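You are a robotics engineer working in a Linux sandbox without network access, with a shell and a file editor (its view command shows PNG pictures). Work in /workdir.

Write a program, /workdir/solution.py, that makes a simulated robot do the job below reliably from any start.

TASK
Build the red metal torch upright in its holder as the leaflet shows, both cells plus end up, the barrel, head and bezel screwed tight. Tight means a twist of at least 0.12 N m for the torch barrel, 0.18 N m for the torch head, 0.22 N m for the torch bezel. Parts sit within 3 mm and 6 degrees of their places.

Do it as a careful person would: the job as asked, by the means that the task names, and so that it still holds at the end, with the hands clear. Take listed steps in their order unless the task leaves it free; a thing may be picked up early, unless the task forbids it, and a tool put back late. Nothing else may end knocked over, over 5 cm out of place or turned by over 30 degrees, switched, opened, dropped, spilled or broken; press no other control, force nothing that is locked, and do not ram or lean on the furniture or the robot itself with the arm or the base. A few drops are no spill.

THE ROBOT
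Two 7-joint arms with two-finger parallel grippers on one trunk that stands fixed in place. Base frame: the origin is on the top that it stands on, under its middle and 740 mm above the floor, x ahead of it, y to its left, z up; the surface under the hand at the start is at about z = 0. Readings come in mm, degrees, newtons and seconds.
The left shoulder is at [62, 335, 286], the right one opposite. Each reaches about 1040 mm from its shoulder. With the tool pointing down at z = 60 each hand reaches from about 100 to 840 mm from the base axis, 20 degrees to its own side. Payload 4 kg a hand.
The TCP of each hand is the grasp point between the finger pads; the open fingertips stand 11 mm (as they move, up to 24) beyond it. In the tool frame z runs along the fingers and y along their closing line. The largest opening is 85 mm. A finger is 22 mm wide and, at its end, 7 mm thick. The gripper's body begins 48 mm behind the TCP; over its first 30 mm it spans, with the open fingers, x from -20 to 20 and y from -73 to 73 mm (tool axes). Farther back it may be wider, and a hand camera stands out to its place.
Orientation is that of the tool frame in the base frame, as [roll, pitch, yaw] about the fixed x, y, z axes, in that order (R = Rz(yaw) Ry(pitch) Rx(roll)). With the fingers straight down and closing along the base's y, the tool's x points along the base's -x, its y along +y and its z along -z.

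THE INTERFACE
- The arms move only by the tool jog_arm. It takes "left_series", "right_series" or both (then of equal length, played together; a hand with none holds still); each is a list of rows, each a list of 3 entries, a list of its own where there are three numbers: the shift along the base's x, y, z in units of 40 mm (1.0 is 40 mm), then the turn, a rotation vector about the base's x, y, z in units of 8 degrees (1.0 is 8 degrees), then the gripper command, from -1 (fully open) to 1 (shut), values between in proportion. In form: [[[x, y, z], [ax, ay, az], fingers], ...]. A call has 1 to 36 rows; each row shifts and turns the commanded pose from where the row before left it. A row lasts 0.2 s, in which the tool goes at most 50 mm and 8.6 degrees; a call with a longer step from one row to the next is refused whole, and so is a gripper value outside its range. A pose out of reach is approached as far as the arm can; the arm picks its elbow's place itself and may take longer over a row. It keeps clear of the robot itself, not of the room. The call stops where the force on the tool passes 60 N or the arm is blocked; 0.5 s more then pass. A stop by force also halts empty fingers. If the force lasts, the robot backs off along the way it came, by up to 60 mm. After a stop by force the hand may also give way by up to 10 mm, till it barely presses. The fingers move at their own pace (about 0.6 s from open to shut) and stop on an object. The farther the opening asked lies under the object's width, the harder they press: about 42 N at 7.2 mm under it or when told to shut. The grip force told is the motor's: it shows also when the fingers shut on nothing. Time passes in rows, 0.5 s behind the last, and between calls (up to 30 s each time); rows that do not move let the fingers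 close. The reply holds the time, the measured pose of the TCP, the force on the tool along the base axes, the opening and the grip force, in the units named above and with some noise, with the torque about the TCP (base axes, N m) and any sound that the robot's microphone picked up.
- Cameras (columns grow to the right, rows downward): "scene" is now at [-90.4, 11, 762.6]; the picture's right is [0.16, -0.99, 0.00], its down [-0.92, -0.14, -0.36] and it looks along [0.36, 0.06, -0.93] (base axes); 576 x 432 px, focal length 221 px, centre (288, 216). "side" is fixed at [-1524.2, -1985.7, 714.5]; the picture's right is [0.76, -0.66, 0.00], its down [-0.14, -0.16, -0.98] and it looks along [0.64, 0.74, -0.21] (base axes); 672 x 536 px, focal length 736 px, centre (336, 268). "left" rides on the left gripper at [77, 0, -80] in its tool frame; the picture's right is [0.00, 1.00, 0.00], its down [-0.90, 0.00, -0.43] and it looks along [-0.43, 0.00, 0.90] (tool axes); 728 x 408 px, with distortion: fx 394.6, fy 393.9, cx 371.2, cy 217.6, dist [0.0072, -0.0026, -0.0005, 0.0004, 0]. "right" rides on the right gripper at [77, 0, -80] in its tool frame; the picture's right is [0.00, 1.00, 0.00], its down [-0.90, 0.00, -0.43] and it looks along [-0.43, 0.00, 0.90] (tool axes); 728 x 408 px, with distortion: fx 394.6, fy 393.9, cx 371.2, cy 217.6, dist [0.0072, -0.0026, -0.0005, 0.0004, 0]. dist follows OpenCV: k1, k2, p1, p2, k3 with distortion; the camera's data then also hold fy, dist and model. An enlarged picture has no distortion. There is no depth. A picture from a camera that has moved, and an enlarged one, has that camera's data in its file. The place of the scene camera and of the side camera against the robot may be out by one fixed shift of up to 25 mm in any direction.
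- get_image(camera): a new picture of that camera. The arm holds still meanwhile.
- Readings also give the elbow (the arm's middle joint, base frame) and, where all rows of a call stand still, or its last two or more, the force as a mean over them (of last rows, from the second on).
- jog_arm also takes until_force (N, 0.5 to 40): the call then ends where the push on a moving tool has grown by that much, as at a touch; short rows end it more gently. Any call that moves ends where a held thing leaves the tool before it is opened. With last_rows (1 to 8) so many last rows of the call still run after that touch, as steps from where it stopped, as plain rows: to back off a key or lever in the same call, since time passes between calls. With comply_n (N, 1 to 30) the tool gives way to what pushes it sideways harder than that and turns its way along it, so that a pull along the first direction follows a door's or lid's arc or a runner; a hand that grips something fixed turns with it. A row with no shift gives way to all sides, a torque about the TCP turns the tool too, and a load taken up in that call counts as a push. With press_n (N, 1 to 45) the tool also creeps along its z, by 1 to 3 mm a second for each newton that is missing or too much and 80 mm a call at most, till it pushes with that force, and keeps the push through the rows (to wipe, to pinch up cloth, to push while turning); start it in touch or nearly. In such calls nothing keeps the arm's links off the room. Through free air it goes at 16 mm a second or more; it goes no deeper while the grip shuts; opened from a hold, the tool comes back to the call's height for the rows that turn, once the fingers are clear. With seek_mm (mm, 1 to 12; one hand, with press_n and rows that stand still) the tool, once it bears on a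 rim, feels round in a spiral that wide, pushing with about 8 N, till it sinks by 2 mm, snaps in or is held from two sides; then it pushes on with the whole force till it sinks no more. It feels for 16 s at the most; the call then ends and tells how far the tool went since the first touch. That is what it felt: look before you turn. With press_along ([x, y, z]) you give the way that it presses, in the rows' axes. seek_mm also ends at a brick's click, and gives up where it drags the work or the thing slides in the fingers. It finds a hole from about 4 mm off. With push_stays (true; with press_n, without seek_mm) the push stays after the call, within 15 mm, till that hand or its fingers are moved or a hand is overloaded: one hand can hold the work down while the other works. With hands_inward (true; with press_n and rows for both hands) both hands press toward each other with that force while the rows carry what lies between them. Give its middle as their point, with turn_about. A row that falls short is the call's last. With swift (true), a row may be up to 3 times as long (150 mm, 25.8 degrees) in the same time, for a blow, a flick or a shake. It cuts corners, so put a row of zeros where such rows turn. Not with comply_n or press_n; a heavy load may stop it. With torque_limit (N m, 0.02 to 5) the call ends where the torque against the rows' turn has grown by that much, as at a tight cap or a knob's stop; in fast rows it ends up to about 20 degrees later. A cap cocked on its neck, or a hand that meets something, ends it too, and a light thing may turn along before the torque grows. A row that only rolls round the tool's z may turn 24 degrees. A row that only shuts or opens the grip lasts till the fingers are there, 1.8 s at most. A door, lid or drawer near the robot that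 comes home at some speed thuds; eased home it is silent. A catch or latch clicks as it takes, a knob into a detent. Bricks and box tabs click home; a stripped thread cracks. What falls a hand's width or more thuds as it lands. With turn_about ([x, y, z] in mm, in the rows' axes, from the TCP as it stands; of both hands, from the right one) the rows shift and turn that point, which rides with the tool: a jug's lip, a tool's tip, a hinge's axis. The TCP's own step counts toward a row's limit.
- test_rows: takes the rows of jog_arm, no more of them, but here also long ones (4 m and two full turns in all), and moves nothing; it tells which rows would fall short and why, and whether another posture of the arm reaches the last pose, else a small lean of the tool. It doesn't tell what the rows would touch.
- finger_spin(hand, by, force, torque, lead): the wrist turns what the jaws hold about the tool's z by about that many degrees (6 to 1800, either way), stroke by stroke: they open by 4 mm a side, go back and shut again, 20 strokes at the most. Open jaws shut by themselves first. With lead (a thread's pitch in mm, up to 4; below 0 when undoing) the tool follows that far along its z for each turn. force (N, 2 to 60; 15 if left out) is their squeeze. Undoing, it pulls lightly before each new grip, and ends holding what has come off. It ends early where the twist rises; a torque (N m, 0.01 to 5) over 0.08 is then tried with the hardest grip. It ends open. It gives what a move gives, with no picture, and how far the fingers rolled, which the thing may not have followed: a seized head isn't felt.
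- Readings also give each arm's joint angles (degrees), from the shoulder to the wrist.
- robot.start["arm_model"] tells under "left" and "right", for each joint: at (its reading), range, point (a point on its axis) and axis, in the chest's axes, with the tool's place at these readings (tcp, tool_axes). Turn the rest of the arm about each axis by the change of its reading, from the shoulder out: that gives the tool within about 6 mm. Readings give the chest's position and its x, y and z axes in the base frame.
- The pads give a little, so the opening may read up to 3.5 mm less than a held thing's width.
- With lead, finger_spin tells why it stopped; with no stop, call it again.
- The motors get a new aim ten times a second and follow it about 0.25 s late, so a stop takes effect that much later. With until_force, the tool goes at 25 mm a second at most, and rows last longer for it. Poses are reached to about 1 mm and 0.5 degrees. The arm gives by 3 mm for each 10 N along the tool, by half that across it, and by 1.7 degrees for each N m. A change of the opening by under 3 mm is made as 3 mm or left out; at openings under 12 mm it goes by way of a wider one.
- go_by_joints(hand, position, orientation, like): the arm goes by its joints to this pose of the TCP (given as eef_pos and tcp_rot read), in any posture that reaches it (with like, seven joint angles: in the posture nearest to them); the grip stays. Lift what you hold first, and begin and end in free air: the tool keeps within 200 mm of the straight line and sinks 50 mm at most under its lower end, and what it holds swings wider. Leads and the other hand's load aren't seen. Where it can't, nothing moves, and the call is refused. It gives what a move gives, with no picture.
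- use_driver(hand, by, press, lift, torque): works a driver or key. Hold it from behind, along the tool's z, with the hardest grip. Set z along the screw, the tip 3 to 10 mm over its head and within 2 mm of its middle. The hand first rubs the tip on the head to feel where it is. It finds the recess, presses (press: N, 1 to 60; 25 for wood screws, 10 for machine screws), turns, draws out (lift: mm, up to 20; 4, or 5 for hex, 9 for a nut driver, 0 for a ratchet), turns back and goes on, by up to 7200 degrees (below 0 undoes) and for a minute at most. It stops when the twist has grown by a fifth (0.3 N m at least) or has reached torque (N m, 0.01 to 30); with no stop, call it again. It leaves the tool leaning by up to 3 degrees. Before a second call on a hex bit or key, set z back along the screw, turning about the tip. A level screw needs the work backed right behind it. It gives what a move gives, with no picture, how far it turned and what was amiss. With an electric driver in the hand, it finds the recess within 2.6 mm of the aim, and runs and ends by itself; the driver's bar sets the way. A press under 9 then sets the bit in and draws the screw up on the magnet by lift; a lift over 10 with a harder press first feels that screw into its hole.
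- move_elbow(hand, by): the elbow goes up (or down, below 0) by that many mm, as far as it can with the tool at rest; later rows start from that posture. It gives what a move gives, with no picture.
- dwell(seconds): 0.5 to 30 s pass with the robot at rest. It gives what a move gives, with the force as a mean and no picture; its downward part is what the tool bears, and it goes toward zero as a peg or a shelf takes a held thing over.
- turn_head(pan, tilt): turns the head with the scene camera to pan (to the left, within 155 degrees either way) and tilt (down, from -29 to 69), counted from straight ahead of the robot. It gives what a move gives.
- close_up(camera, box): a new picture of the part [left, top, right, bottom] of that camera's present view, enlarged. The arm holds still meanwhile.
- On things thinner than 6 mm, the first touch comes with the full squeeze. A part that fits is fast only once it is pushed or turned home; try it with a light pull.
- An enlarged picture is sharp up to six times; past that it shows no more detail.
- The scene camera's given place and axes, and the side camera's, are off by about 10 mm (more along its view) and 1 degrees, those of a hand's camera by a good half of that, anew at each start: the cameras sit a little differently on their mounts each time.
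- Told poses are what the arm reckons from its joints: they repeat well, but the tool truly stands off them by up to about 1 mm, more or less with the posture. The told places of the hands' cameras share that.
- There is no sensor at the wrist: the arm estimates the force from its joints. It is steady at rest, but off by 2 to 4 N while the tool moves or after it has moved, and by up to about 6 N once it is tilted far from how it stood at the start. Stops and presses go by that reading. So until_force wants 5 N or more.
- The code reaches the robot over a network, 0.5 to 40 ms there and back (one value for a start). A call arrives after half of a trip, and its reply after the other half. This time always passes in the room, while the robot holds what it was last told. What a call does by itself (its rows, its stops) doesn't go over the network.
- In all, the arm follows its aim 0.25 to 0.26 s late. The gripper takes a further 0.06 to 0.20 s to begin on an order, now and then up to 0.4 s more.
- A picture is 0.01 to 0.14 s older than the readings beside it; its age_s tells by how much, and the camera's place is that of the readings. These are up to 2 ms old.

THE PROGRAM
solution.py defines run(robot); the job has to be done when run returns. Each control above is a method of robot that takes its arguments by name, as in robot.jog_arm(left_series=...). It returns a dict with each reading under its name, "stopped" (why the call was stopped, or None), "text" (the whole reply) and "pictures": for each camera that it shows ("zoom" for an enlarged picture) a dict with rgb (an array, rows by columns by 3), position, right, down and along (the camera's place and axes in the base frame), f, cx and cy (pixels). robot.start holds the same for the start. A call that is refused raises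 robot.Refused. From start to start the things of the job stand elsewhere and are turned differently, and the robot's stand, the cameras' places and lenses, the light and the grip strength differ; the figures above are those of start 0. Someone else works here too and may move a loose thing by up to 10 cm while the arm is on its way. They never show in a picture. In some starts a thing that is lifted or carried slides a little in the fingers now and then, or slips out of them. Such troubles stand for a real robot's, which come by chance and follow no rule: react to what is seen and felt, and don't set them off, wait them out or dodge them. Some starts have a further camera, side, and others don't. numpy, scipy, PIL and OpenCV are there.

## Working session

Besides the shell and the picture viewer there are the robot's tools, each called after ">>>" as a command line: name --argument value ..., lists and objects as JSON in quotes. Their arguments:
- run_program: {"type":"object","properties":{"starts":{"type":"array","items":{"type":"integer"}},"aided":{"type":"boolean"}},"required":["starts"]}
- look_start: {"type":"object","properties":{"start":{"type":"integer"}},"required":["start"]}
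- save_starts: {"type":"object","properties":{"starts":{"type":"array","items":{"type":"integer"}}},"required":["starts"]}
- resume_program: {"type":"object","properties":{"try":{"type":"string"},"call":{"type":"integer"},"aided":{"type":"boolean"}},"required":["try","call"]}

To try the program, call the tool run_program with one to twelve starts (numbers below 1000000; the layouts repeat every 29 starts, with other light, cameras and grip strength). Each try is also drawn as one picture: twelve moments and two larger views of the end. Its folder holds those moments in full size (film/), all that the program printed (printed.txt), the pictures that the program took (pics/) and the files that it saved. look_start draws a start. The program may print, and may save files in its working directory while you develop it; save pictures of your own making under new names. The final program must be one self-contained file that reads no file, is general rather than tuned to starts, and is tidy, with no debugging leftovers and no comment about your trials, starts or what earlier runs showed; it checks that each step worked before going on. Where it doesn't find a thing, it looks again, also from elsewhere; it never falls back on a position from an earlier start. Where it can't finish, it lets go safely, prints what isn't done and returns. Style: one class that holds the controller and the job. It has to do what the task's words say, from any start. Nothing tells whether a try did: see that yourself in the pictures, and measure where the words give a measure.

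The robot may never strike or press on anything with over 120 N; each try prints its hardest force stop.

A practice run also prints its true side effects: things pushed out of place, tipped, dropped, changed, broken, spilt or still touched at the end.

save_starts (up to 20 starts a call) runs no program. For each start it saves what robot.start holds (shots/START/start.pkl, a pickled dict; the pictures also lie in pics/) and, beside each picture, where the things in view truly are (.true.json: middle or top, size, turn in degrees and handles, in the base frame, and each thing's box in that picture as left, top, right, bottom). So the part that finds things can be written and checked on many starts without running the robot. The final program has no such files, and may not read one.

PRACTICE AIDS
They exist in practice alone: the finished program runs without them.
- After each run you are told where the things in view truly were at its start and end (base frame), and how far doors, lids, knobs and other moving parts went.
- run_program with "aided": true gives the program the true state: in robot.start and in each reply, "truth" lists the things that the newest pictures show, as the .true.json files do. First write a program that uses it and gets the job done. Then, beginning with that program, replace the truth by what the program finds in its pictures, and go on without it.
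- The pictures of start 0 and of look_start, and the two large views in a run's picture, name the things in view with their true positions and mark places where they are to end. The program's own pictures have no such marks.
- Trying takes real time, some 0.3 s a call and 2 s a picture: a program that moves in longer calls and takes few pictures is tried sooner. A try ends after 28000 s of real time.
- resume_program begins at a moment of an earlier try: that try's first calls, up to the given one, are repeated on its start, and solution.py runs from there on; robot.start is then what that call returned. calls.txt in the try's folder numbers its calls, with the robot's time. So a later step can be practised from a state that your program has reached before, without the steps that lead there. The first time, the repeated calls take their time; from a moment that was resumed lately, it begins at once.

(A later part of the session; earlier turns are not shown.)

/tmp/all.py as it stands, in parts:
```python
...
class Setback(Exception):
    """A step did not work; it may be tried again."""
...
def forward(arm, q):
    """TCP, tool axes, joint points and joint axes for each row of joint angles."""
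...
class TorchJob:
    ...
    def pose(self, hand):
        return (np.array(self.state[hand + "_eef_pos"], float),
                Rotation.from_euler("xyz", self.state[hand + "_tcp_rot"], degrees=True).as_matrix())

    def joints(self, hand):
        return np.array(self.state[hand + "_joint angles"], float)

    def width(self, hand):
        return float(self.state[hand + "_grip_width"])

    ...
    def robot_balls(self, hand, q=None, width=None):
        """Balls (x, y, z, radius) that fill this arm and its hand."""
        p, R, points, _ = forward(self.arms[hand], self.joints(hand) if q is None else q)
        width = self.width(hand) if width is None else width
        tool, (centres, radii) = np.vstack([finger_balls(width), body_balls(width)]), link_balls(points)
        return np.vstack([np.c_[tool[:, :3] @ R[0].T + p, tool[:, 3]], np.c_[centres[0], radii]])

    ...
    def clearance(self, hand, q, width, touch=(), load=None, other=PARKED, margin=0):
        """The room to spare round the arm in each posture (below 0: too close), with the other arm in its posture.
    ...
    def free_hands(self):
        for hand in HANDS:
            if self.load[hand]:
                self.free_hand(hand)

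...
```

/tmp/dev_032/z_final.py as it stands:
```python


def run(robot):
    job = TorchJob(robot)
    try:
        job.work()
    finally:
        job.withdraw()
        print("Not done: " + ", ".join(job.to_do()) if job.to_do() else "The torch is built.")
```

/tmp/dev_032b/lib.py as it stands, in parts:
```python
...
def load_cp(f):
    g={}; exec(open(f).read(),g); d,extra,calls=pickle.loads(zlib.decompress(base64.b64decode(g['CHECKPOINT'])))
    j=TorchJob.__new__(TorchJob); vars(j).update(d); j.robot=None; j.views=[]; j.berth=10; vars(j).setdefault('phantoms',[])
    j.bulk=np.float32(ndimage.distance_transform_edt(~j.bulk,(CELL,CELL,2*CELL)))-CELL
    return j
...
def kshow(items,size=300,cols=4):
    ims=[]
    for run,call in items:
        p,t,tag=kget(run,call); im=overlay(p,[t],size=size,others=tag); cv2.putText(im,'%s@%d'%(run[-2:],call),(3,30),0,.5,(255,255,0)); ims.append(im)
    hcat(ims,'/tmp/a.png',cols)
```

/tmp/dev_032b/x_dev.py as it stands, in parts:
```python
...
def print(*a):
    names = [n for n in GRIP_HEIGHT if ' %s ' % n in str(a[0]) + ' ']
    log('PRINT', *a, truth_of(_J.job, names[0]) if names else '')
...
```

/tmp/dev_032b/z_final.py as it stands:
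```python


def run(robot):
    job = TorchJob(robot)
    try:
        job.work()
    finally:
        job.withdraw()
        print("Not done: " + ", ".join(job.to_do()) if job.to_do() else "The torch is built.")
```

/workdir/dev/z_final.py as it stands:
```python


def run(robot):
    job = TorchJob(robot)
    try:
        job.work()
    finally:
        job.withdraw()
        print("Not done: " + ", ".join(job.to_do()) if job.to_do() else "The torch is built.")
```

```bash
cd /workdir/runs; for s in 1 4; do echo == $s; grep "PRINT\|!!\|SCENE\|SPILT\|RESULT\|now \|plan\|Trace\|Error\|  File" 033_start$s/log.txt | sed "s/'pad': array([^)]*), //; s/np.float64//g; s/'widths.*}//; s/\.\([0-9][0-9]\)[0-9]*/.\1/g" | cut -c1-150 | head -60; done
```

```text
== 1
[65 166] SCENE down reflector
[65 166] plan reflector left {'height': (21.71), 'tilt': -48, 'cost': 92.0, 'lean': 0, 'roll': 0,  to 105.00 [ 243.11 -200.     26.87] berth 10
[98 236] now [([277.0, -205.0], -16.0, -168.0, 56)]
[127 301] plan reflector left {'height': (13.79), 'tilt': (-95.61), 'cost': (65.5), 'lean': 0, 'roll': 0,  to 140.00 [  80.61 -136.     31.54] berth 1
[163 368] now []
[212 509] SPILT []
[212 509] plan reflector right {'height': (21.01), 'tilt': -132, 'cost': 72.0, 'lean': 0, 'roll': 0,  to 88.00 [224.13  -0.13  20.94] berth 10
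[218 546] PRINT the reflector is not where it was []
[227 574] plan reflector left {'height': (21.01), 'tilt': -132, 'cost': 72.0, 'lean': 0, 'roll': 0,  to 88.00 [207.87  -0.13  20.94] berth 10
[239 628] PRINT the reflector is not where it was []
[248 646] plan reflector left {'height': (21.01), 'tilt': -132, 'cost': 72.0, 'lean': 0, 'roll': 0,  to 88.00 [207.87  -0.13  20.94] berth 10
[255 692] PRINT the reflector is not where it was []
[263 710] plan reflector right {'height': (21.01), 'tilt': -132, 'cost': 72.0, 'lean': 0, 'roll': 0,  to 88.00 [224.13  -0.13  20.94] berth 10
[275 760] PRINT the reflector is not where it was []
[282 778] plan reflector left {'height': (21.01), 'tilt': -132, 'cost': 72.0, 'lean': 0, 'roll': 0,  to 88.00 [207.87  -0.13  20.94] berth 10
[293 829] PRINT the reflector is not where it was []
[302 850] plan reflector right {'height': (21.01), 'tilt': -132, 'cost': 72.0, 'lean': 0, 'roll': 0,  to 88.00 [224.13  -0.13  20.94] berth 10
[314 903] PRINT the reflector is not where it was []
[321 922] plan reflector left {'height': (21.01), 'tilt': -132, 'cost': 72.0, 'lean': 0, 'roll': 0,  to 88.00 [207.87  -0.13  20.94] berth 10
[334 976] PRINT the reflector is not where it was []
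[335 976] RESULT down reflector None []
[335 976] SCENE down lens
[335 976] plan lens left {'height': (7.21), 'tilt': -48, 'cost': 92.0, 'lean': 0, 'roll': 0,  to 105.00 [ 220.83 -200.     23.55] berth 10
[365 1025] now []
[406 1134] SPILT []
[406 1134] plan lens right {'height': (7.76), 'tilt': -120, 'cost': 90.0, 'lean': 0, 'roll': 0,  to 78.00 [212.54  11.46  20.19] berth 10
[429 1197] PRINT the lens has slid in the fingers []
[447 1239] plan lens right {'height': (7.76), 'tilt': -120, 'cost': 90.0, 'lean': 0, 'roll': 0,  to 78.00 [212.54  11.46  20.19] berth 10
[467 1298] PRINT the lens has slid in the fingers []
[487 1345] plan lens right {'height': (7.76), 'tilt': -120, 'cost': 90.0, 'lean': 0, 'roll': 0,  to 78.00 [212.54  11.46  20.19] berth 10
[519 1418] now []
[546 1492] RESULT down lens True []
[546 1492] SCENE down led
[546 1492] plan led left {'height': (8.21), 'tilt': -48, 'cost': 92.0, 'lean': 0, 'roll': 0,  to 105.00 [ 222.76 -200.     17.05] berth 10
[576 1543] now []
[605 1612] plan led left {'height': (8.21), 'tilt': -48, 'cost': 92.0, 'lean': 0, 'roll': 0,  to 105.00 [ 222.76 -200.     17.05] berth 10
[643 1672] now []
[671 1737] plan led left {'height': (8.21), 'tilt': -48, 'cost': 92.0, 'lean': 0, 'roll': 0,  to 105.00 [ 222.76 -200.     17.05] berth 10
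[708 1796] now []
[737 1861] plan led left {'height': (8.21), 'tilt': -48, 'cost': 92.0, 'lean': 0, 'roll': 0,  to 105.00 [ 222.76 -200.     17.05] berth 10
[775 1920] now []
[804 1980] plan led left {'height': (8.21), 'tilt': -48, 'cost': 92.0, 'lean': 0, 'roll': 0,  to 105.00 [ 222.76 -200.     17.05] berth 10
[841 2038] now []
[842 2038] SPILT []
[868 2098] plan led left {'height': (4.5), 'tilt': 0, 'cost': 0.0, 'lean': 0, 'roll': 0,  to 0.00 [ 216. -200.   -0.] berth 10
[902 2152] now []
[913 2168] RESULT down led True []
== 4
[66 164] SCENE down bezel
[66 164] plan bezel left {'height': (7.71), 'tilt': -48, 'cost': 92.0, 'lean': 0, 'roll': 0,  to 105.00 [ 163.17 -128.37   28.9 ] berth 10
[98 234] now [([185.0, -96.0], 0.0, 76.0, 180)]
[126 290] SPILT [([185.0, -96.0], 0.0, 76.0, 180)]
[126 290] plan bezel right {'height': (18.32), 'tilt': 144, 'cost': 74.0, 'lean': 0, 'roll': 0,  to 78.00 [184.   -94.22  24.94] berth 10
[153 354] now []
[171 396] plan bezel right {'height': (18.32), 'tilt': 144, 'cost': 74.0, 'lean': 0, 'roll': 0,  to 78.00 [184.   -94.22  24.94] berth 10
[186 440] PRINT go_by_joints was refused: it found no way there; nothing moved 
[187 440] PRINT go_by_joints was refused: it found no way there; nothing moved 
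[199 462] now []
[222 515] plan bezel right {'height': (18.32), 'tilt': 144, 'cost': 74.0, 'lean': 0, 'roll': 0,  to 78.00 [184.   -94.22  24.94] berth 10
[242 569] PRINT the bezel has slid in the fingers [([184.0, -103.0], 48.0, -177.0, 78)]
[243 569] PRINT go_by_joints was refused: it found no way there; nothing moved 
[244 569] PRINT go_by_joints was refused: it found no way there; nothing moved 
[245 569] PRINT go_by_joints was refused: it found no way there; nothing moved 
[246 569] PRINT go_by_joints was refused: it found no way there; nothing moved 
[265 607] plan bezel right {'height': (18.32), 'tilt': 144, 'cost': 74.0, 'lean': 0, 'roll': 0,  to 78.00 [184.   -94.22  24.94] berth 10
[283 653] PRINT go_by_joints was refused: it found no way there; nothing moved 
[284 653] PRINT go_by_joints was refused: it found no way there; nothing moved 
[296 674] now []
[316 723] plan bezel right {'height': (18.32), 'tilt': 144, 'cost': 74.0, 'lean': 0, 'roll': 0,  to 78.00 [184.   -94.22  24.94] berth 10
[345 789] now []
[364 826] plan bezel right {'height': (18.32), 'tilt': 144, 'cost': 74.0, 'lean': 0, 'roll': 0,  to 78.00 [184.   -94.22  24.94] berth 10
[385 880] PRINT the bezel has slid in the fingers [([184.0, -103.0], 44.0, 19.0, 77)]
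[386 880] PRINT go_by_joints was refused: it found no way there; nothing moved 
[387 880] PRINT go_by_joints was refused: it found no way there; nothing moved 
[388 880] PRINT go_by_joints was refused: it found no way there; nothing moved 
[389 880] PRINT go_by_joints was refused: it found no way there; nothing moved 
[408 922] plan bezel right {'height': (18.32), 'tilt': 144, 'cost': 74.0, 'lean': 0, 'roll': 0,  to 78.00 [184.   -94.22  24.94] berth 10
[428 976] PRINT the bezel has slid in the fingers [([184.0, -104.0], 43.0, 17.0, 78)]
[429 976] RESULT down bezel None [([184.0, -104.0], 43.0, 17.0, 78)]
[429 976] SCENE down head
[430 976] PRINT go_by_joints was refused: it found no way there; nothing moved 
[431 976] PRINT go_by_joints was refused: it found no way there; nothing moved 
[432 976] PRINT go_by_joints was refused: it found no way there; nothing moved 
[433 976] PRINT go_by_joints was refused: it found no way there; nothing moved 
[442 998] plan head right {'height': (25.33), 'tilt': 60, 'cost': 90.0, 'lean': 0, 'roll': 0,  to 105.00 [221.86 -73.57  31.7 ] berth 10
[466 1040] PRINT the head has slid in the fingers []
[467 1040] PRINT go_by_joints was refused: it found no way there; nothing moved 
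[468 1040] PRINT go_by_joints was refused: it found no way there; nothing moved 
[469 1040] PRINT go_by_joints was refused: it found no way there; nothing moved 
[470 1040] PRINT go_by_joints was refused: it found no way there; nothing moved 
[471 1040] PRINT go_by_joints was refused: it found no way there; nothing moved 
[471 1040] PRINT the right arm reaches none of the poses 
[472 1040] PRINT go_by_joints was refused: it found no way there; nothing moved 
[473 1040] PRINT go_by_joints was refused: it found no way there; nothing moved 
[474 1040] PRINT go_by_joints was refused: it found no way there; nothing moved 
[475 1040] PRINT go_by_joints was refused: it found no way there; nothing moved 
[476 1040] PRINT go_by_joints was refused: it found no way there; nothing moved 
[476 1040] PRINT the right arm reaches none of the poses 
[477 1040] PRINT go_by_joints was refused: it found no way there; nothing moved 
[478 1040] PRINT go_by_joints was refused: it found no way there; nothing moved 
[479 1040] PRINT go_by_joints was refused: it found no way there; nothing moved 
[480 1040] PRINT go_by_joints was refused: it found no way there; nothing moved 
[481 1040] PRINT go_by_joints was refused: it found no way there; nothing moved 
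[481 1040] PRINT the right arm reaches none of the poses 
[482 1040] PRINT go_by_joints was refused: it found no way there; nothing moved 
[483 1040] PRINT go_by_joints was refused: it found no way there; nothing moved 
[484 1040] PRINT go_by_joints was refused: it found no way there; nothing moved 
[485 1040] PRINT go_by_joints was refused: it found no way there; nothing moved 
```

```bash
cd /workdir/runs; F='s/.pad.: array([^)]*), //; s/np.float64//g; s/.widths.*}//; s/\.\([0-9][0-9]\)[0-9]*/.\1/g; s/.cost.: [^ ]* //; s/.height.: [^ ]* //'; for s in 5 6; do echo == $s; grep "PRINT\|!!\|SCENE\|SPILT\|RESULT\|now \|plan\|Trace\|Error\|  File\|gap" 033_start$s/log.txt | sed "$F" | cut -c1-130 | uniq -f2 -c | cut -c6- | head -64; done
```

```text
== 5
 1 [62 159] SCENE base cell
 1 [62 159] gap 10
 1 [62 159] plan cell right {'tilt': -36, 'lean': 0, 'roll': 0,  to 0.00 [ 35.68 263.19  -0.  ] berth 2
 1 [95 234] now [([115.0, 131.0], 0.0, -61.0, 0), ([34.0, 260.0], 0.0, 22.0, 0)]
 1 [96 234] SPILT [([115.0, 131.0], 0.0, -61.0, 0), ([34.0, 260.0], 0.0, 22.0, 0)]
 1 [109 261] plan cell left {'tilt': -36, 'lean': 0, 'roll': 0,  to 0.00 [ 168. -152.   -0.] berth 10
 1 [121 291] PRINT the cell is not where it was [([34.0, 260.0], 0.0, 22.0, 0)]
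 1 [130 318] plan cell left {'tilt': -36, 'lean': 0, 'roll': 0,  to 0.00 [ 168. -152.   -0.] berth 10
 1 [136 336] PRINT there is less room round the cell than it seemed [([34.0, 260.0], 0.0, 22.0, 0)]
 1 [136 336] plan cell left {'tilt': -36, 'lean': 0, 'roll': 0,  to 0.00 [ 168. -152.   -0.] berth 2
 1 [164 379] now [([115.0, 131.0], 0.0, -61.0, 0), ([170.0, -152.0], 0.0, 127.0, 0)]
 1 [173 396] RESULT base cell True [([115.0, 131.0], 0.0, -61.0, 0), ([189.0, -213.0], 0.0, 127.0, 0)]
 1 [173 396] SCENE mast lens
 1 [173 396] gap 10
 1 [173 396] plan lens left {'tilt': 36, 'lean': 0, 'roll': 0,  to 0.00 [-29.31 -80.53  -0.  ] berth 2
 1 [203 464] now [([-30.0, -80.0], 0.0, -122.0, 0)]
 1 [204 464] SPILT [([-30.0, -80.0], 0.0, -122.0, 0)]
 1 [213 486] plan lens left {'tilt': -36, 'lean': 0, 'roll': 0,  to 0.00 [280. -24.  -0.] berth 2
 1 [241 537] now [([280.0, -23.0], 0.0, -123.0, 0)]
 1 [249 553] RESULT mast lens True [([280.0, -23.0], 0.0, -123.0, 0)]
 1 [249 553] SCENE lean barrel
 1 [263 584] SPILT [([292.0, -156.0], 0.0, 123.0, 90)]
 1 [263 584] plan barrel right {'tilt': (90.39), 'lean': 18, 'roll': 0,  to 0.00 [ 264. -136.   -0.] berth 10
 1 [290 647] now [([263.0, -135.0], 0.0, 91.0, 0)]
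 1 [299 665] RESULT lean barrel True [([263.0, -135.0], 0.0, 91.0, 0)]
 1 [299 665] SCENE end cell
 1 [299 665] plan cell left {'tilt': 48, 'lean': 0, 'roll': 0,  to 90.00 [ 209.  -136.    13.1] berth 10
 1 [334 725] now [([184.0, -135.0], -5.0, -89.0, 90), ([189.0, -213.0], 0.0, 127.0, 0)]
 1 [344 740] SPILT [([184.0, -135.0], -5.0, -89.0, 90), ([189.0, -213.0], 0.0, 127.0, 0)]
 1 [344 740] plan cell right {'tilt': 90, 'lean': (40.0), 'roll': (-90.0),  to 90.00 [111.  152.   13.1] berth 10
 1 [368 793] PRINT the cell has slid in the fingers [([135.0, 153.0], 48.0, 90.0, 91), ([189.0, -213.0], 0.0, 127.0, 0)]
 1 [389 836] plan cell right {'tilt': 90, 'lean': (20.0), 'roll': (-90.0),  to 90.00 [111.  152.   13.1] berth 10
 1 [417 888] now [([135.0, 153.0], -5.0, 90.0, 90), ([189.0, -213.0], 0.0, 127.0, 0)]
 1 [424 902] plan cell right {'tilt': (54.97), 'lean': 0, 'roll': 0,  to 0.00 [ 184. -136.   -0.] berth 10
 1 [451 952] now [([184.0, -136.0], 0.0, 34.0, 0), ([189.0, -213.0], 0.0, 127.0, 0)]
 1 [460 969] RESULT end cell True [([184.0, -136.0], 0.0, 34.0, 0), ([189.0, -213.0], 0.0, 127.0, 0)]
 1 [460 969] SCENE lean cell
 1 [460 969] plan cell right {'tilt': 48, 'lean': 0, 'roll': 0,  to 90.00 [ 95.  152.   13.1] berth 10
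 1 [489 1012] now [([120.0, 152.0], -5.0, 89.0, 90), ([189.0, -213.0], 0.0, 127.0, 0)]
 1 [499 1028] SPILT [([120.0, 152.0], -5.0, 89.0, 90), ([189.0, -213.0], 0.0, 127.0, 0)]
 1 [499 1028] plan cell left {'tilt': (89.96), 'lean': 18, 'roll': 0,  to 90.00 [ 209.  -136.    13.1] berth 10
 1 [531 1090] now [([184.0, -140.0], -2.0, -90.0, 90), ([189.0, -213.0], 0.0, 127.0, 0)]
 1 [542 1108] plan cell left {'tilt': (55.12), 'lean': 0, 'roll': 0,  to 0.00 [ 184. -136.   -0.] berth 10
 2 [559 1142] PRINT go_by_joints was refused: it found no way there; nothing moved 
 1 [571 1165] now [([185.0, -135.0], 0.0, 100.0, 0), ([189.0, -213.0], 0.0, 127.0, 0)]
 1 [582 1187] RESULT lean cell True [([185.0, -135.0], 0.0, 100.0, 0), ([189.0, -213.0], 0.0, 127.0, 0)]
== 6
 1 [62 161] SCENE end head
 1 [62 161] plan head left {'tilt': 48, 'lean': 0, 'roll': 0,  to 90.00 [290.5  106.19  23.5 ] berth 10
 3 [79 207] PRINT go_by_joints was refused: it found no way there; nothing moved 
 1 [84 219] PRINT the head has slid in the fingers [([280.0, 88.0], 46.0, -29.0, 90)]
 1 [95 243] plan head left {'tilt': -36, 'lean': 0, 'roll': 0,  to 90.00 [290.5  106.19  23.5 ] berth 10
 1 [123 291] now [([286.0, 90.0], -10.0, 180.0, 81)]
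 1 [133 310] SPILT [([286.0, 90.0], -10.0, 180.0, 81)]
 1 [133 310] plan head right {'tilt': 90, 'lean': (0.0), 'roll': (-90.0),  to 78.00 [265.48  73.48  18.58] berth 10
 1 [158 413] PRINT the head has slid in the fingers [([280.0, 87.0], 45.0, -11.0, 79)]
 1 [176 453] plan head right {'tilt': 90, 'lean': (0.0), 'roll': (90.0),  to 78.00 [179.46 -40.    18.58] berth 10
 1 [195 507] PRINT the head has slid in the fingers [([200.0, -43.0], 44.0, -56.0, 79)]
 1 [216 548] plan head right {'tilt': 90, 'lean': (0.0), 'roll': (-90.0),  to 78.00 [179.46 -40.    18.58] berth 10
 1 [243 616] now [([201.0, -40.0], -10.0, -60.0, 81)]
 1 [250 630] plan head left {'tilt': (45.23), 'lean': 0, 'roll': 0,  to 0.00 [280.  88.  -0.] berth 10
 1 [284 692] now [([280.0, 88.0], 0.0, 45.0, 0)]
 1 [294 710] RESULT end head True [([280.0, 88.0], 0.0, 45.0, 0)]
 1 [294 710] SCENE end cap
 1 [294 710] plan cap right {'tilt': -36, 'lean': 0, 'roll': 0,  to 90.00 [136.5 200.   16. ] berth 10
 1 [307 733] PRINT the cap is not where it was [([34.0, 188.0], 0.0, -69.0, 0)]
 1 [334 791] plan cap right {'tilt': -36, 'lean': 0, 'roll': 0,  to 90.00 [ 56.5 152.   16. ] berth 10
 1 [373 857] now [([69.0, 152.0], -8.0, -90.0, 90)]
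 1 [383 874] SPILT [([69.0, 152.0], -8.0, -90.0, 90)]
 1 [383 874] plan cap right {'tilt': 90, 'lean': (0.0), 'roll': (-90.0),  to 78.00 [237.28 141.28  15.65] berth 10
 1 [409 932] now [([248.0, 152.0], -8.0, -45.0, 90)]
 1 [417 947] plan cap right {'tilt': (69.90), 'lean': 0, 'roll': 0,  to 78.00 [237.28 141.28  15.65] berth 10
 1 [443 1030] now [([254.0, 158.0], -11.0, -74.0, 109)]
 1 [884 2779] PRINT the left arm reaches none of the poses 
 1 [894 2801] PRINT the right arm reaches none of the poses 
 1 [895 2801] PRINT no hand gets a good view of the cap [([254.0, 158.0], -11.0, -74.0, 109)]
 1 [899 2811] PRINT the left arm reaches none of the poses 
 1 [905 2822] PRINT the right arm reaches none of the poses 
 1 [906 2822] PRINT no hand gets a good view of the cap [([254.0, 158.0], -11.0, -74.0, 109)]
 1 [911 2832] PRINT the left arm reaches none of the poses 
 1 [911 2832] PRINT the right arm reaches none of the poses 
 1 [912 2832] PRINT no hand gets a good view of the cap [([254.0, 158.0], -11.0, -74.0, 109)]
 1 [912 2832] PRINT the left arm reaches none of the poses 
 1 [912 2832] PRINT the right arm reaches none of the poses 
 1 [913 2832] PRINT no hand gets a good view of the cap [([254.0, 158.0], -11.0, -74.0, 109)]
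 1 [917 2842] PRINT the left arm reaches none of the poses 
 1 [920 2851] PRINT the right arm reaches none of the poses 
 1 [921 2851] PRINT no hand gets a good view of the cap [([254.0, 158.0], -11.0, -74.0, 109)]
 1 [922 2851] RESULT end cap None [([254.0, 158.0], -11.0, -74.0, 109)]
 1 [922 2851] SCENE end bezel
 1 [922 2851] plan bezel left {'tilt': -36, 'lean': 0, 'roll': 0,  to 90.00 [190.  -56.   25.8] berth 10
 1 [953 2897] now [([201.0, -68.0], -8.0, 90.0, 90)]
 1 [962 2913] SPILT [([201.0, -68.0], -8.0, 90.0, 90)]
 1 [962 2913] plan bezel left {'tilt': 90, 'lean': (0.0), 'roll': (90.0),  to 78.00 [254.22 -24.    24.94] berth 10
 1 [989 2959] now [([270.0, -32.0], -1.0, 89.0, 90)]
 1 [1000 2978] plan bezel right {'tilt': (54.96), 'lean': 0, 'roll': 0,  to 0.00 [ 88. 152.  -0.] berth 10
 1 [1026 3059] PRINT the bezel has slid in the fingers [([87.0, 151.0], 51.0, -93.0, 1)]
 1 [1036 3074] RESULT end bezel True [([87.0, 151.0], 0.0, -93.0, 0)]
 1 [1036 3074] SCENE down reflector
 1 [1036 3074] plan reflector right {'tilt': -48, 'lean': 0, 'roll': 0,  to 105.00 [194.45 -46.38  26.87] berth 10
 1 [1066 3120] now [([171.0, -28.0], -16.0, -153.0, 56)]
 1 [1155 3355] PRINT the right arm reaches none of the poses 
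 1 [1420 4078] PRINT the reflector is nowhere to be seen [([171.0, -28.0], -16.0, -153.0, 56)]
 1 [1455 4155] PRINT the left arm reaches none of the poses 
 1 [1455 4155] PRINT the right arm reaches none of the poses 
 1 [1456 4155] PRINT no hand gets a good view of the reflector [([171.0, -28.0], -16.0, -153.0, 56)]
 1 [1456 4155] PRINT the left arm reaches none of the poses 
 1 [1456 4155] PRINT the right arm reaches none of the poses 
 1 [1457 4155] PRINT no hand gets a good view of the reflector [([171.0, -28.0], -16.0, -153.0, 56)]
 1 [1457 4155] PRINT the left arm reaches none of the poses 
 1 [1463 4168] PRINT the right arm reaches none of the poses 
```

```bash
cd /workdir/runs; awk -F'[][ ]' '$2>=200 && $2<=256' 033_start1/log.txt | grep -v "plan\|guess" | cut -c1-150; awk -F'[][ ]' '$2>=126 && $2<=172' 033_start4/log.txt | grep -v "plan" | cut -c1-170;
```

```text
[201 487]    new place reflector [ 108.68 -139.96   -0.  ] 0.00 0.62
[211 509]    study reflector [ 100.75 -142.72   22.52] [-7.92 -2.76 22.52] lean 179.2 fit 0.87 like 0.56 []
[212 509] SPILT []
[216 546]    measure reflector [-0.9  -0.74 -0.28] lean 180.0 fit 0.82 like -0.23
[218 546] PRINT the reflector is not where it was []
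[227 574]    study reflector [ 100.58 -142.75   22.22] [-0.18 -0.03 -0.3 ] lean 179.5 fit 0.80 like 0.43 []
[237 628]    measure reflector [ 0.5   1.94 -0.1 ] lean 180.0 fit 0.84 like -0.25
[239 628] PRINT the reflector is not where it was []
[248 646]    study reflector [ 101.1  -141.25   22.33] [0.53 1.5  0.11] lean 179.1 fit 0.89 like 0.53 []
[253 692]    measure reflector [ 0.    0.61 -0.07] lean 180.0 fit 0.83 like -0.26
[255 692] PRINT the reflector is not where it was []
[126 290] SPILT [([185.0, -96.0], 0.0, 76.0, 180)]
[130 323]    measure bezel [-0.4  -0.45  0.52] lean 180.0 fit 0.92 like 1.39
[135 327]    measure bezel [0.16 0.21 0.47] lean 180.0 fit 0.95 like 1.48
[138 334] gripped bezel p [189.2 -96.6  23.8] F [0.8 0.8 0.6] T [0.2  0.   0.22] w 50.8 g 41.7
[139 334]    in hand [-0.28  0.14  0.73] [-0.    0.23  0.  ] fit 0.85 50.80
[141 335]    in hand [-0.38  0.14 -0.38] [-0.18  0.07  0.13] fit 0.91 50.80
[144 343]    in hand [ 1.37  0.82 -0.88] [-0.16 -0.3   0.11] fit 0.86 50.80
[150 352] set down bezel [184.1  -94.49  23.89] p [184.1 -89.2  28.2] F [1.3 4.7 1. ] T [0.21 0.21 0.08] w 50.8 g 41.7
[153 354] now []
[159 369]       guess 78 -> lean 79 low 2.8 fit 0.19 like -2.01 patches -2.01 merit -0.71
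[159 369]       guess 78 -> lean 78 low -4.1 fit 0.07 like -2.19 patches -2.19 merit -1.07
[160 369]    study bezel [ 184.96 -111.9    27.86] [  0.96 -17.68   2.92] lean 78.9 fit 0.19 like -2.01 []
[163 378]    new place bezel [ 196.19 -159.61   20.  ] 180.00 1.60
[170 396]       guess 180 -> lean 180 low -0.4 fit 0.86 like 1.66 patches 1.66 merit 1.53
[170 396]       guess 0 -> lean 1 low -0.0 fit 0.42 like 1.47 patches 1.47 merit 1.01
[171 396]    study bezel [ 195.73 -158.2    19.76] [-0.46  1.42 -0.24] lean 179.6 fit 0.86 like 1.66 []
```

```bash
cd /workdir/runs; sed -n '183,189p;240,250p;464,472p' 033_start4/calls.txt | cut -c1-250; awk -F'[][ ]' '($2>=236 && $2<=243) || ($2>=378 && $2<=385) || ($2>=458 && $2<=466)' 033_start4/log.txt | grep "in hand\|gripped" | cut -c1-150; echo; awk -F'[][ ]' '($2>=420 && $2<=429) || ($2>=458 && $2<=467)' 033_start1/log.txt | grep "in hand\|gripped" | cut -c1-150;  echo; awk -F'[][ ]' '($2>=70 && $2<=84) || ($2>=148 && $2<=158)|| ($2>=1015 && $2<=1026)' 033_start6/log.txt | grep "in hand\|gripped" | cut -c1-150; echo;  awk -F'[][ ]' '($2>=443 && $2<=900)' 033_start6/log.txt | grep "study\|new place" | cut -c1-120 | head -30
```

```text
183 438.8 s close_up
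184 440.4 s jog_arm
185 440.4 s close_up
186 445.3 s go_by_joints
187 450.0 s go_by_joints
188 450.0 s close_up
189 451.0 s jog_arm
240 569.1 s get_image
241 573.1 s go_by_joints
242 576.9 s go_by_joints
243 577.8 s jog_arm
244 578.5 s jog_arm
245 579.2 s jog_arm
246 580.6 s jog_arm
247 588.3 s jog_arm
248 589.6 s jog_arm
249 590.8 s jog_arm
250 591.9 s jog_arm
[236 560]    in hand [-0.24 -0.4   0.56] [-0.14  0.56  0.1 ] fit 0.86 50.50
[238 561]    in hand [0.04 0.5  0.08] [-0.13  0.07  0.1 ] fit 0.86 50.50
[241 569]    in hand [-0.53  0.4   1.5 ] [-0.12 -0.03  0.09] fit 0.56 50.50
[378 871] gripped bezel p [ 176.4 -146.9   23.3] F [2.4 1.3 2.2] T [0.25 0.18 0.2 ] w 50.8 g 41.2
[379 871]    in hand [-0.56  0.27 -0.03] [ 0.32  1.15 -0.24] fit 0.84 50.80
[381 873]    in hand [ 0.18 -0.09  0.2 ] [ 0.09 -0.03 -0.07] fit 0.89 50.80
[384 880]    in hand [0.29 0.25 1.11] [-0.19 -0.03  0.15] fit 0.63 50.80
[458 1026]    in hand [1.01 0.94 1.92] [0.02 1.82 0.04] fit 0.92 45.10
[460 1028]    in hand [-0.48 -0.3  -0.37] [ 0.03 -0.38  0.05] fit 0.91 45.10
[465 1040]    in hand [ 1.5  -0.58 -1.47] [0.01 1.11 0.02] fit 0.66 45.10

[422 1187] gripped lens p [ 279.7 -208.3   21.2] F [-0.4  1.6 -2.2] T [-0.13 -0.05  0.43] w 43.2 g 17.2
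[423 1187]    in hand [0.45 0.52 0.64] [0.02 0.42 0.04] fit 0.93 43.20
[425 1188]    in hand [0.   0.08 0.31] [0.02 0.   0.04] fit 0.89 43.20
[428 1197]    in hand [-0.82  0.34  0.04] [0.01 0.13 0.01] fit 0.39 43.20
[460 1288] gripped lens p [ 279.2 -208.5   21.3] F [-0.3 -0.2 -1.3] T [ 0.05 -0.11  0.44] w 43.2 g 17.5
[461 1288]    in hand [0.08 0.3  0.1 ] [0.02 0.56 0.04] fit 0.94 43.20
[463 1290]    in hand [-0.02  0.08  0.55] [0.03 0.2  0.04] fit 0.86 43.20
[466 1298]    in hand [-0.75 -0.37 -0.05] [0.   0.05 0.01] fit 0.41 43.20

[75 205] gripped head p [313.2  62.6  43.5] F [-1.4 -1.   1. ] T [ 0.15  0.1  -0.02] w 46.0 g 39.2
[76 205]    in hand [ 0.69 -0.95  0.28] [-0.    0.92 -0.  ] fit 0.95 46.00
[78 207]    in hand [-0.18 -0.06  0.38] [0.   0.41 0.  ] fit 0.96 46.00
[83 219]    in hand [ 0.44  0.83 -1.64] [ 0.02 -0.68  0.02] fit 0.61 46.00
[152 402] gripped head p [287.6  91.2  37.4] F [ 0.4 -0.1  1.7] T [ 0.12  0.01 -0.13] w 41.6 g 39.6
[153 402]    in hand [-0.65  0.58  0.16] [ 0.04  0.01 -0.01] fit 0.52 41.60
[155 404]    in hand [-0.37  0.3   0.07] [-0.05 -0.    0.05] fit 0.60 41.60
[157 413]    in hand [-0.09 -0.05 -0.62] [ 0.08 -0.   -0.03] fit 0.38 41.60
[1019 3047] gripped bezel p [273.8 -33.8  27.3] F [3.7 1.5 4.9] T [0.   0.17 0.1 ] w 50.8 g 40.0
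[1020 3047]    in hand [0.13 1.03 1.61] [-0.02  0.65 -0.02] fit 0.96 50.80
[1022 3048]    in hand [ 0.01  0.12 -0.43] [-0.   0.2 -0. ] fit 0.96 50.80
[1025 3059]    in hand [-0.45 -1.78 -0.84] [0.02 0.58 0.03] fit 0.71 50.80

[453 1044]    study cap [245.92 146.51  16.45] [8.64 5.23 0.8 ] lean 79.0 fit 0.28 like 0.85 [([254.0, 158.0], -11.0, -7
[460 1090]    new place cap [242.56 143.69  16.  ] 90.00 1.34
[469 1109]    study cap [253.04 154.88  31.11] [10.49 11.19 15.11] lean 179.5 fit 0.26 like 0.88 [([254.0, 158.0], -11.0
[472 1144]    new place cap [249.98 141.3   16.  ] 90.00 1.15
[481 1165]    study cap [243.75 146.47  15.15] [-6.23  5.17 -0.85] lean 95.5 fit 0.27 like 0.99 [([254.0, 158.0], -11.0,
[489 1212]    new place cap [243.55 146.2   16.  ] 90.00 1.22
[497 1230]    study cap [253.76 155.33  31.38] [10.21  9.14 15.38] lean 178.1 fit 0.27 like 0.82 [([254.0, 158.0], -11.0
[500 1264]    new place cap [248.11 148.84  16.  ] 90.00 1.38
[508 1282]    study cap [240.25 156.31  16.24] [-7.85  7.47  0.24] lean 89.7 fit 0.28 like 0.76 [([254.0, 158.0], -11.0,
[516 1324]    new place cap [256.79 157.11  31.  ] 180.00 0.75
[526 1342]    study cap [253.75 155.47  31.1 ] [-3.04 -1.64  0.1 ] lean 178.3 fit 0.22 like 0.82 [([254.0, 158.0], -11.0
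[531 1378]    new place cap [243.78 149.75  16.  ] 90.00 1.33
[540 1401]    study cap [238.07 147.19  17.34] [-5.71 -2.56  1.34] lean 93.9 fit 0.43 like 0.72 [([254.0, 158.0], -11.0,
[547 1443]    new place cap [245.13 145.04  16.  ] 90.00 1.04
[547 1443]    new place cell [471.89 372.19  -0.  ] 0.00 0.60
[556 1463]    study cap [251.6  156.99  31.91] [ 6.47 11.95 15.91] lean 177.3 fit 0.23 like 0.73 [([254.0, 158.0], -11.0
[559 1500]    new place cap [244.39 143.87  16.  ] 90.00 1.44
[569 1519]    study cap [236.81 152.04  17.1 ] [-7.58  8.17  1.1 ] lean 91.8 fit 0.31 like 0.59 [([254.0, 158.0], -11.0,
[576 1564]    new place cap [246.51 148.83  16.  ] 90.00 1.07
[586 1581]    study cap [247.95 140.43  19.4 ] [ 1.44 -8.4   3.4 ] lean 92.5 fit 0.26 like 0.63 [([254.0, 158.0], -11.0,
[589 1617]    new place cap [246.09 143.5   16.  ] 90.00 1.55
[597 1630]    study cap [245.49 141.38  17.4 ] [-0.6  -2.12  1.4 ] lean 93.5 fit 0.20 like 0.50 [([254.0, 158.0], -11.0,
[599 1664]    new place cap [249.3  149.16  16.  ] 90.00 1.29
[609 1684]    study cap [239.46 147.69  19.32] [-9.83 -1.47  3.32] lean 95.2 fit 0.29 like 0.89 [([254.0, 158.0], -11.0,
[611 1721]    new place cap [245.29 149.4   16.  ] 90.00 1.12
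[620 1736]    study cap [252.68 156.11  29.72] [ 7.39  6.71 13.72] lean 176.4 fit 0.32 like 0.66 [([254.0, 158.0], -11.0
[624 1772]    new place cap [247.06 140.22  16.  ] 90.00 1.30
[636 1801]    study cap [244.59 147.31  12.84] [-2.47  7.09 -3.16] lean 90.0 fit 0.29 like 1.23 [([254.0, 158.0], -11.0,
[645 1852]    study cap [167.43  83.28   4.49] [-7.01  3.77 -3.51] lean 2.2 fit 0.18 like -0.01 [([254.0, 158.0], -11.0,
[649 1858]    new place cap [248.2  141.14  16.  ] 90.00 1.25
```

```bash
cd /workdir/dev; cat > /tmp/t6.py <<'E'
exec(open('/workdir/dev/lib.py').read())
kshow([('033_start4',238),('033_start4',241),('033_start1',425),('033_start1',428),('033_start6',78),('033_start6',83),('033_start1',216),('033_start1',253),('033_start6',453),('033_start6',469),('033_start6',540),('033_start6',157)],size=290,cols=4)
E
python3 /tmp/t6.py; awk -F'[][ ]' '($2>=1066 && $2<=1300)' ../runs/033_start6/log.txt | grep "study\|new place" | cut -c1-120 | head -14
```

```text
[1075 3141]    study reflector [189.6  -38.31  27.37] [-4.84  8.07  0.51] lean 101.0 fit 0.12 like -2.33 [([171.0, -28.0
[1087 3169]    new place cell [163.14 -30.82  -0.  ] 0.00 1.35
[1101 3197]    new place reflector [434.18 281.71   7.05] 56.00 0.88
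[1115 3232]    study reflector [427.13 268.77  10.07] [ -7.05 -12.94   3.03] lean 55.5 fit 0.17 like 1.97 [([171.0, -28.
[1140 3322]    study reflector [176.16  74.39 158.61] [ 1.71 -5.13  1.11] lean 0.7 fit 0.15 like -1.39 [([171.0, -28.0],
[1155 3355]    new place reflector [ 493.34 -298.01   23.  ] 180.00 0.89
[1172 3390]    study reflector [ 492.17 -296.57    7.24] [ -1.17   1.44 -15.76] lean 53.7 fit 0.23 like 1.69 [([171.0, -
[1184 3444]    new place reflector [ 143.14 -545.06    7.05] 56.00 1.15
[1195 3478]    study reflector [ 138.41 -536.08    9.01] [-4.74  8.98  1.96] lean 57.9 fit 0.07 like -2.81 [([171.0, -28
[1205 3507]    new place reflector [ 484.77 -296.27   -0.  ] 0.00 0.62
[1217 3537]    study reflector [ 475.69 -290.97   -1.8 ] [-9.08  5.29 -1.8 ] lean 1.0 fit 0.09 like -0.25 [([171.0, -28.
[1222 3549]    new place barrel [ 235.08 -761.17   16.5 ] 90.00 0.68
[1222 3549]    new place reflector [ 129.47 -517.51    7.05] 56.00 1.19
[1238 3586]    study reflector [ 143.85 -513.68    6.86] [14.38  3.84 -0.18] lean 56.6 fit 0.01 like -2.81 [([171.0, -28
```

View /tmp/a.png

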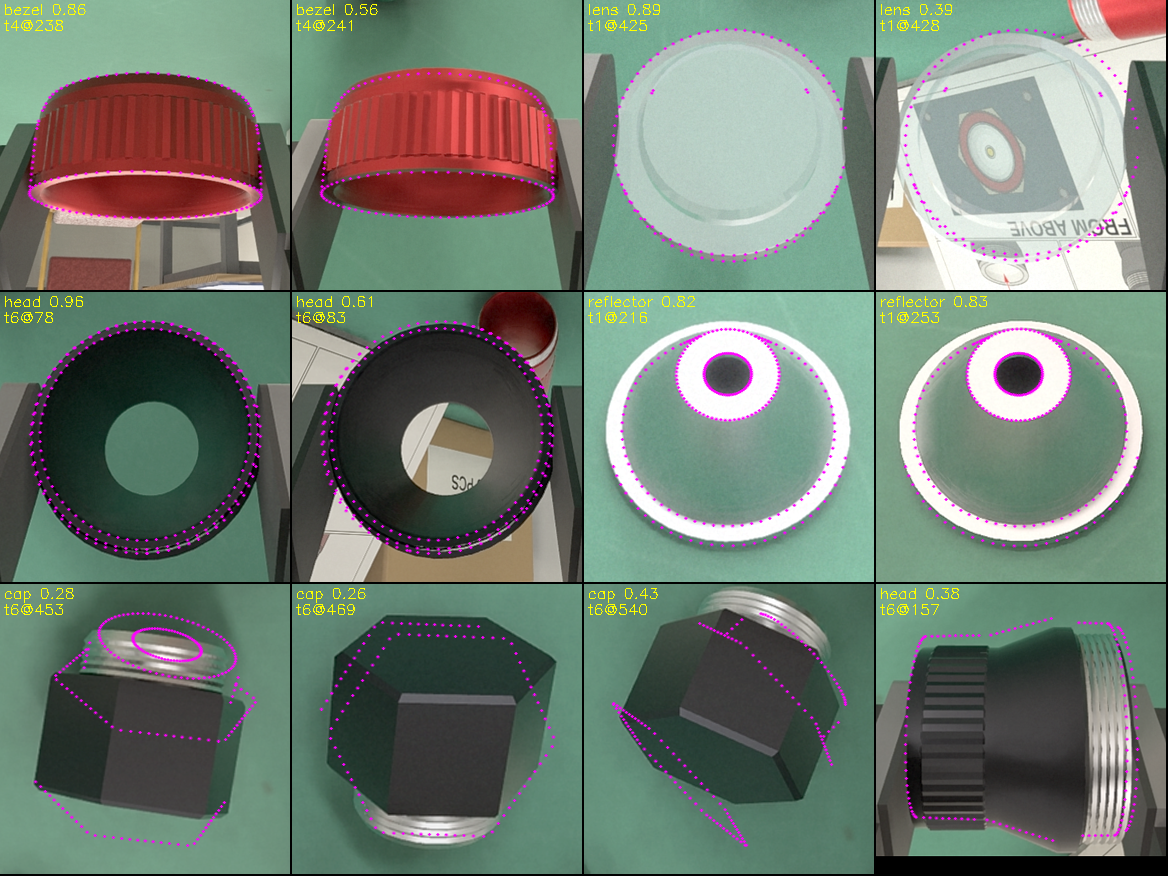

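```bash
cd /workdir/dev; ls ../runs/033_start4/cp_*; cat > /tmp/t7.py <<'E'
exec(open('/workdir/dev/lib.py').read())
for f in sorted(glob.glob('/workdir/runs/033_start4/cp_*.txt'))[:2]:
    j=load_cp(f); h='right'; q=j.joints(h); p,R=j.pose(h)
    print(f,q,p,'lean',np.degrees(np.arccos(-R[2,2])),'x',R[:,0],j.arms[h].low,j.arms[h].high)
    B=j.robot_balls(h); print('lowest',np.sort(B[:,2]-B[:,3])[:8], 'clear',j.clearance(h,q[None],j.width(h)), 'wrist',forward(j.arms[h],q)[2][0,[3,5]])
    def call(control,**a):
        if control=='go_by_joints':
            t=np.array(a['like']); print('  ->',t,np.array(a['position']),j.clearance(h,t[None],j.width(h)))
        raise Setback('x')
    j.call=call
    try: j.free_hands()
    except Setback as s: print(s)
E
python3 /tmp/t7.py 2>&1 | grep -v "^x"; tail -3 ../runs/033_start4/log.txt | cut -c1-200
```

```text
../runs/033_start4/cp_429.txt
../runs/033_start4/cp_523.txt
../runs/033_start4/cp_585.txt
/workdir/runs/033_start4/cp_429.txt [  92.4   65.9   27.4   86.4   -1.7   94.7 -153.5] [184.  -89.1  80.9] lean 66.10034803929598 x [ 0.   -0.41  0.91] [-175. -126. -175.    2. -175. -117. -175.] [175. 126. 175. 145. 175. 117. 175.]
lowest [55.6  62.74 62.85 64.51 65.4  65.51 68.41 68.53] clear [18.47] wrist [[ 49.99  55.09 454.84]
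 [182.81 193.74 205.9 ]]
  -> [ 36.84  36.26   0.07 121.26 -16.81  57.14 -10.78] [ 177.18 -147.09   84.2 ] [60.9]
  -> [ 43.79  37.33   0.07 118.01 -11.02  60.01  -7.73] [ 176.7  -145.78   84.2 ] [60.9]
  -> [ 50.78  38.03   0.07 115.99  -5.56  61.81  -4.07] [ 175.91 -144.65   84.2 ] [60.9]
  -> [ 57.78  38.28   0.06 115.25  -0.23  62.47  -0.11] [ 174.85 -143.76   84.2 ] [60.9]
  -> [ 51.4   54.65  -5.24 103.33   2.52  74.75 -96.73] [ 180.23 -151.95   51.45] [12.6]
the right arm reaches none of the poses
/workdir/runs/033_start4/cp_523.txt [58.7 54.9  0.  79.9  0.9 90.5  0.9] [244.  -35.   88.5] lean 45.300086357275745 x [ 0.35  0.61 -0.71] [-175. -126. -175.    2. -175. -117. -175.] [175. 126. 175. 145. 175. 117. 175.]
lowest [66.42 66.42 71.26 71.26 71.75 71.76 72.71 76.59] clear [49.13] wrist [[243.48 -38.78 527.63]
 [353.71 155.2  306.15]]
  -> [  87.08   63.86   27.97   76.23    0.41   99.15 -150.57] [232.   -39.77 101.63] [57.06]
  -> [  95.38   61.71   28.56   83.      6.32   91.19 -146.29] [227.8  -40.32 101.63] [10.61]
  -> [  79.2    65.36   27.6    71.7    -5.94  105.1  -156.03] [236.2  -40.32 101.63] [21.66]
  -> [  79.72   59.09    0.04   82.21   21.82   95.69 -164.39] [227.8  -40.32 101.63] [10.61]
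  -> [  89.75   72.81   53.06   72.27  -19.55  108.94 -139.11] [236.2  -40.32 101.63] [21.66]
the right arm reaches none of the poses
[599 1040] PRINT go_by_joints was refused: it found no way there; nothing moved 
[600 1040] PRINT go_by_joints was refused: it found no way there; nothing moved 
[600 1040] PRINT the right arm reaches none of the poses 
```

```bash
cd /workdir; ls; wc -l dev/p*.py dev/z_final.py; cat dev/build.sh
```

```text
__pycache__
all_starts.txt
dev
pics
runs
shots
solution.py
start0
    14 dev/p0_head.py
   167 dev/p1_kin.py
    64 dev/p2_pic.py
   286 dev/p3_vis.py
   219 dev/p3a_find.py
   116 dev/p3b_grip.py
   414 dev/p4_ctl.py
   244 dev/p5_man.py
   421 dev/p6_job.py
     9 dev/z_final.py
  1954 total
#!/bin/bash
cd /workdir/dev; cat p[0-9]*.py "$@" > ../solution.py; python3 -m py_compile ../solution.py
```

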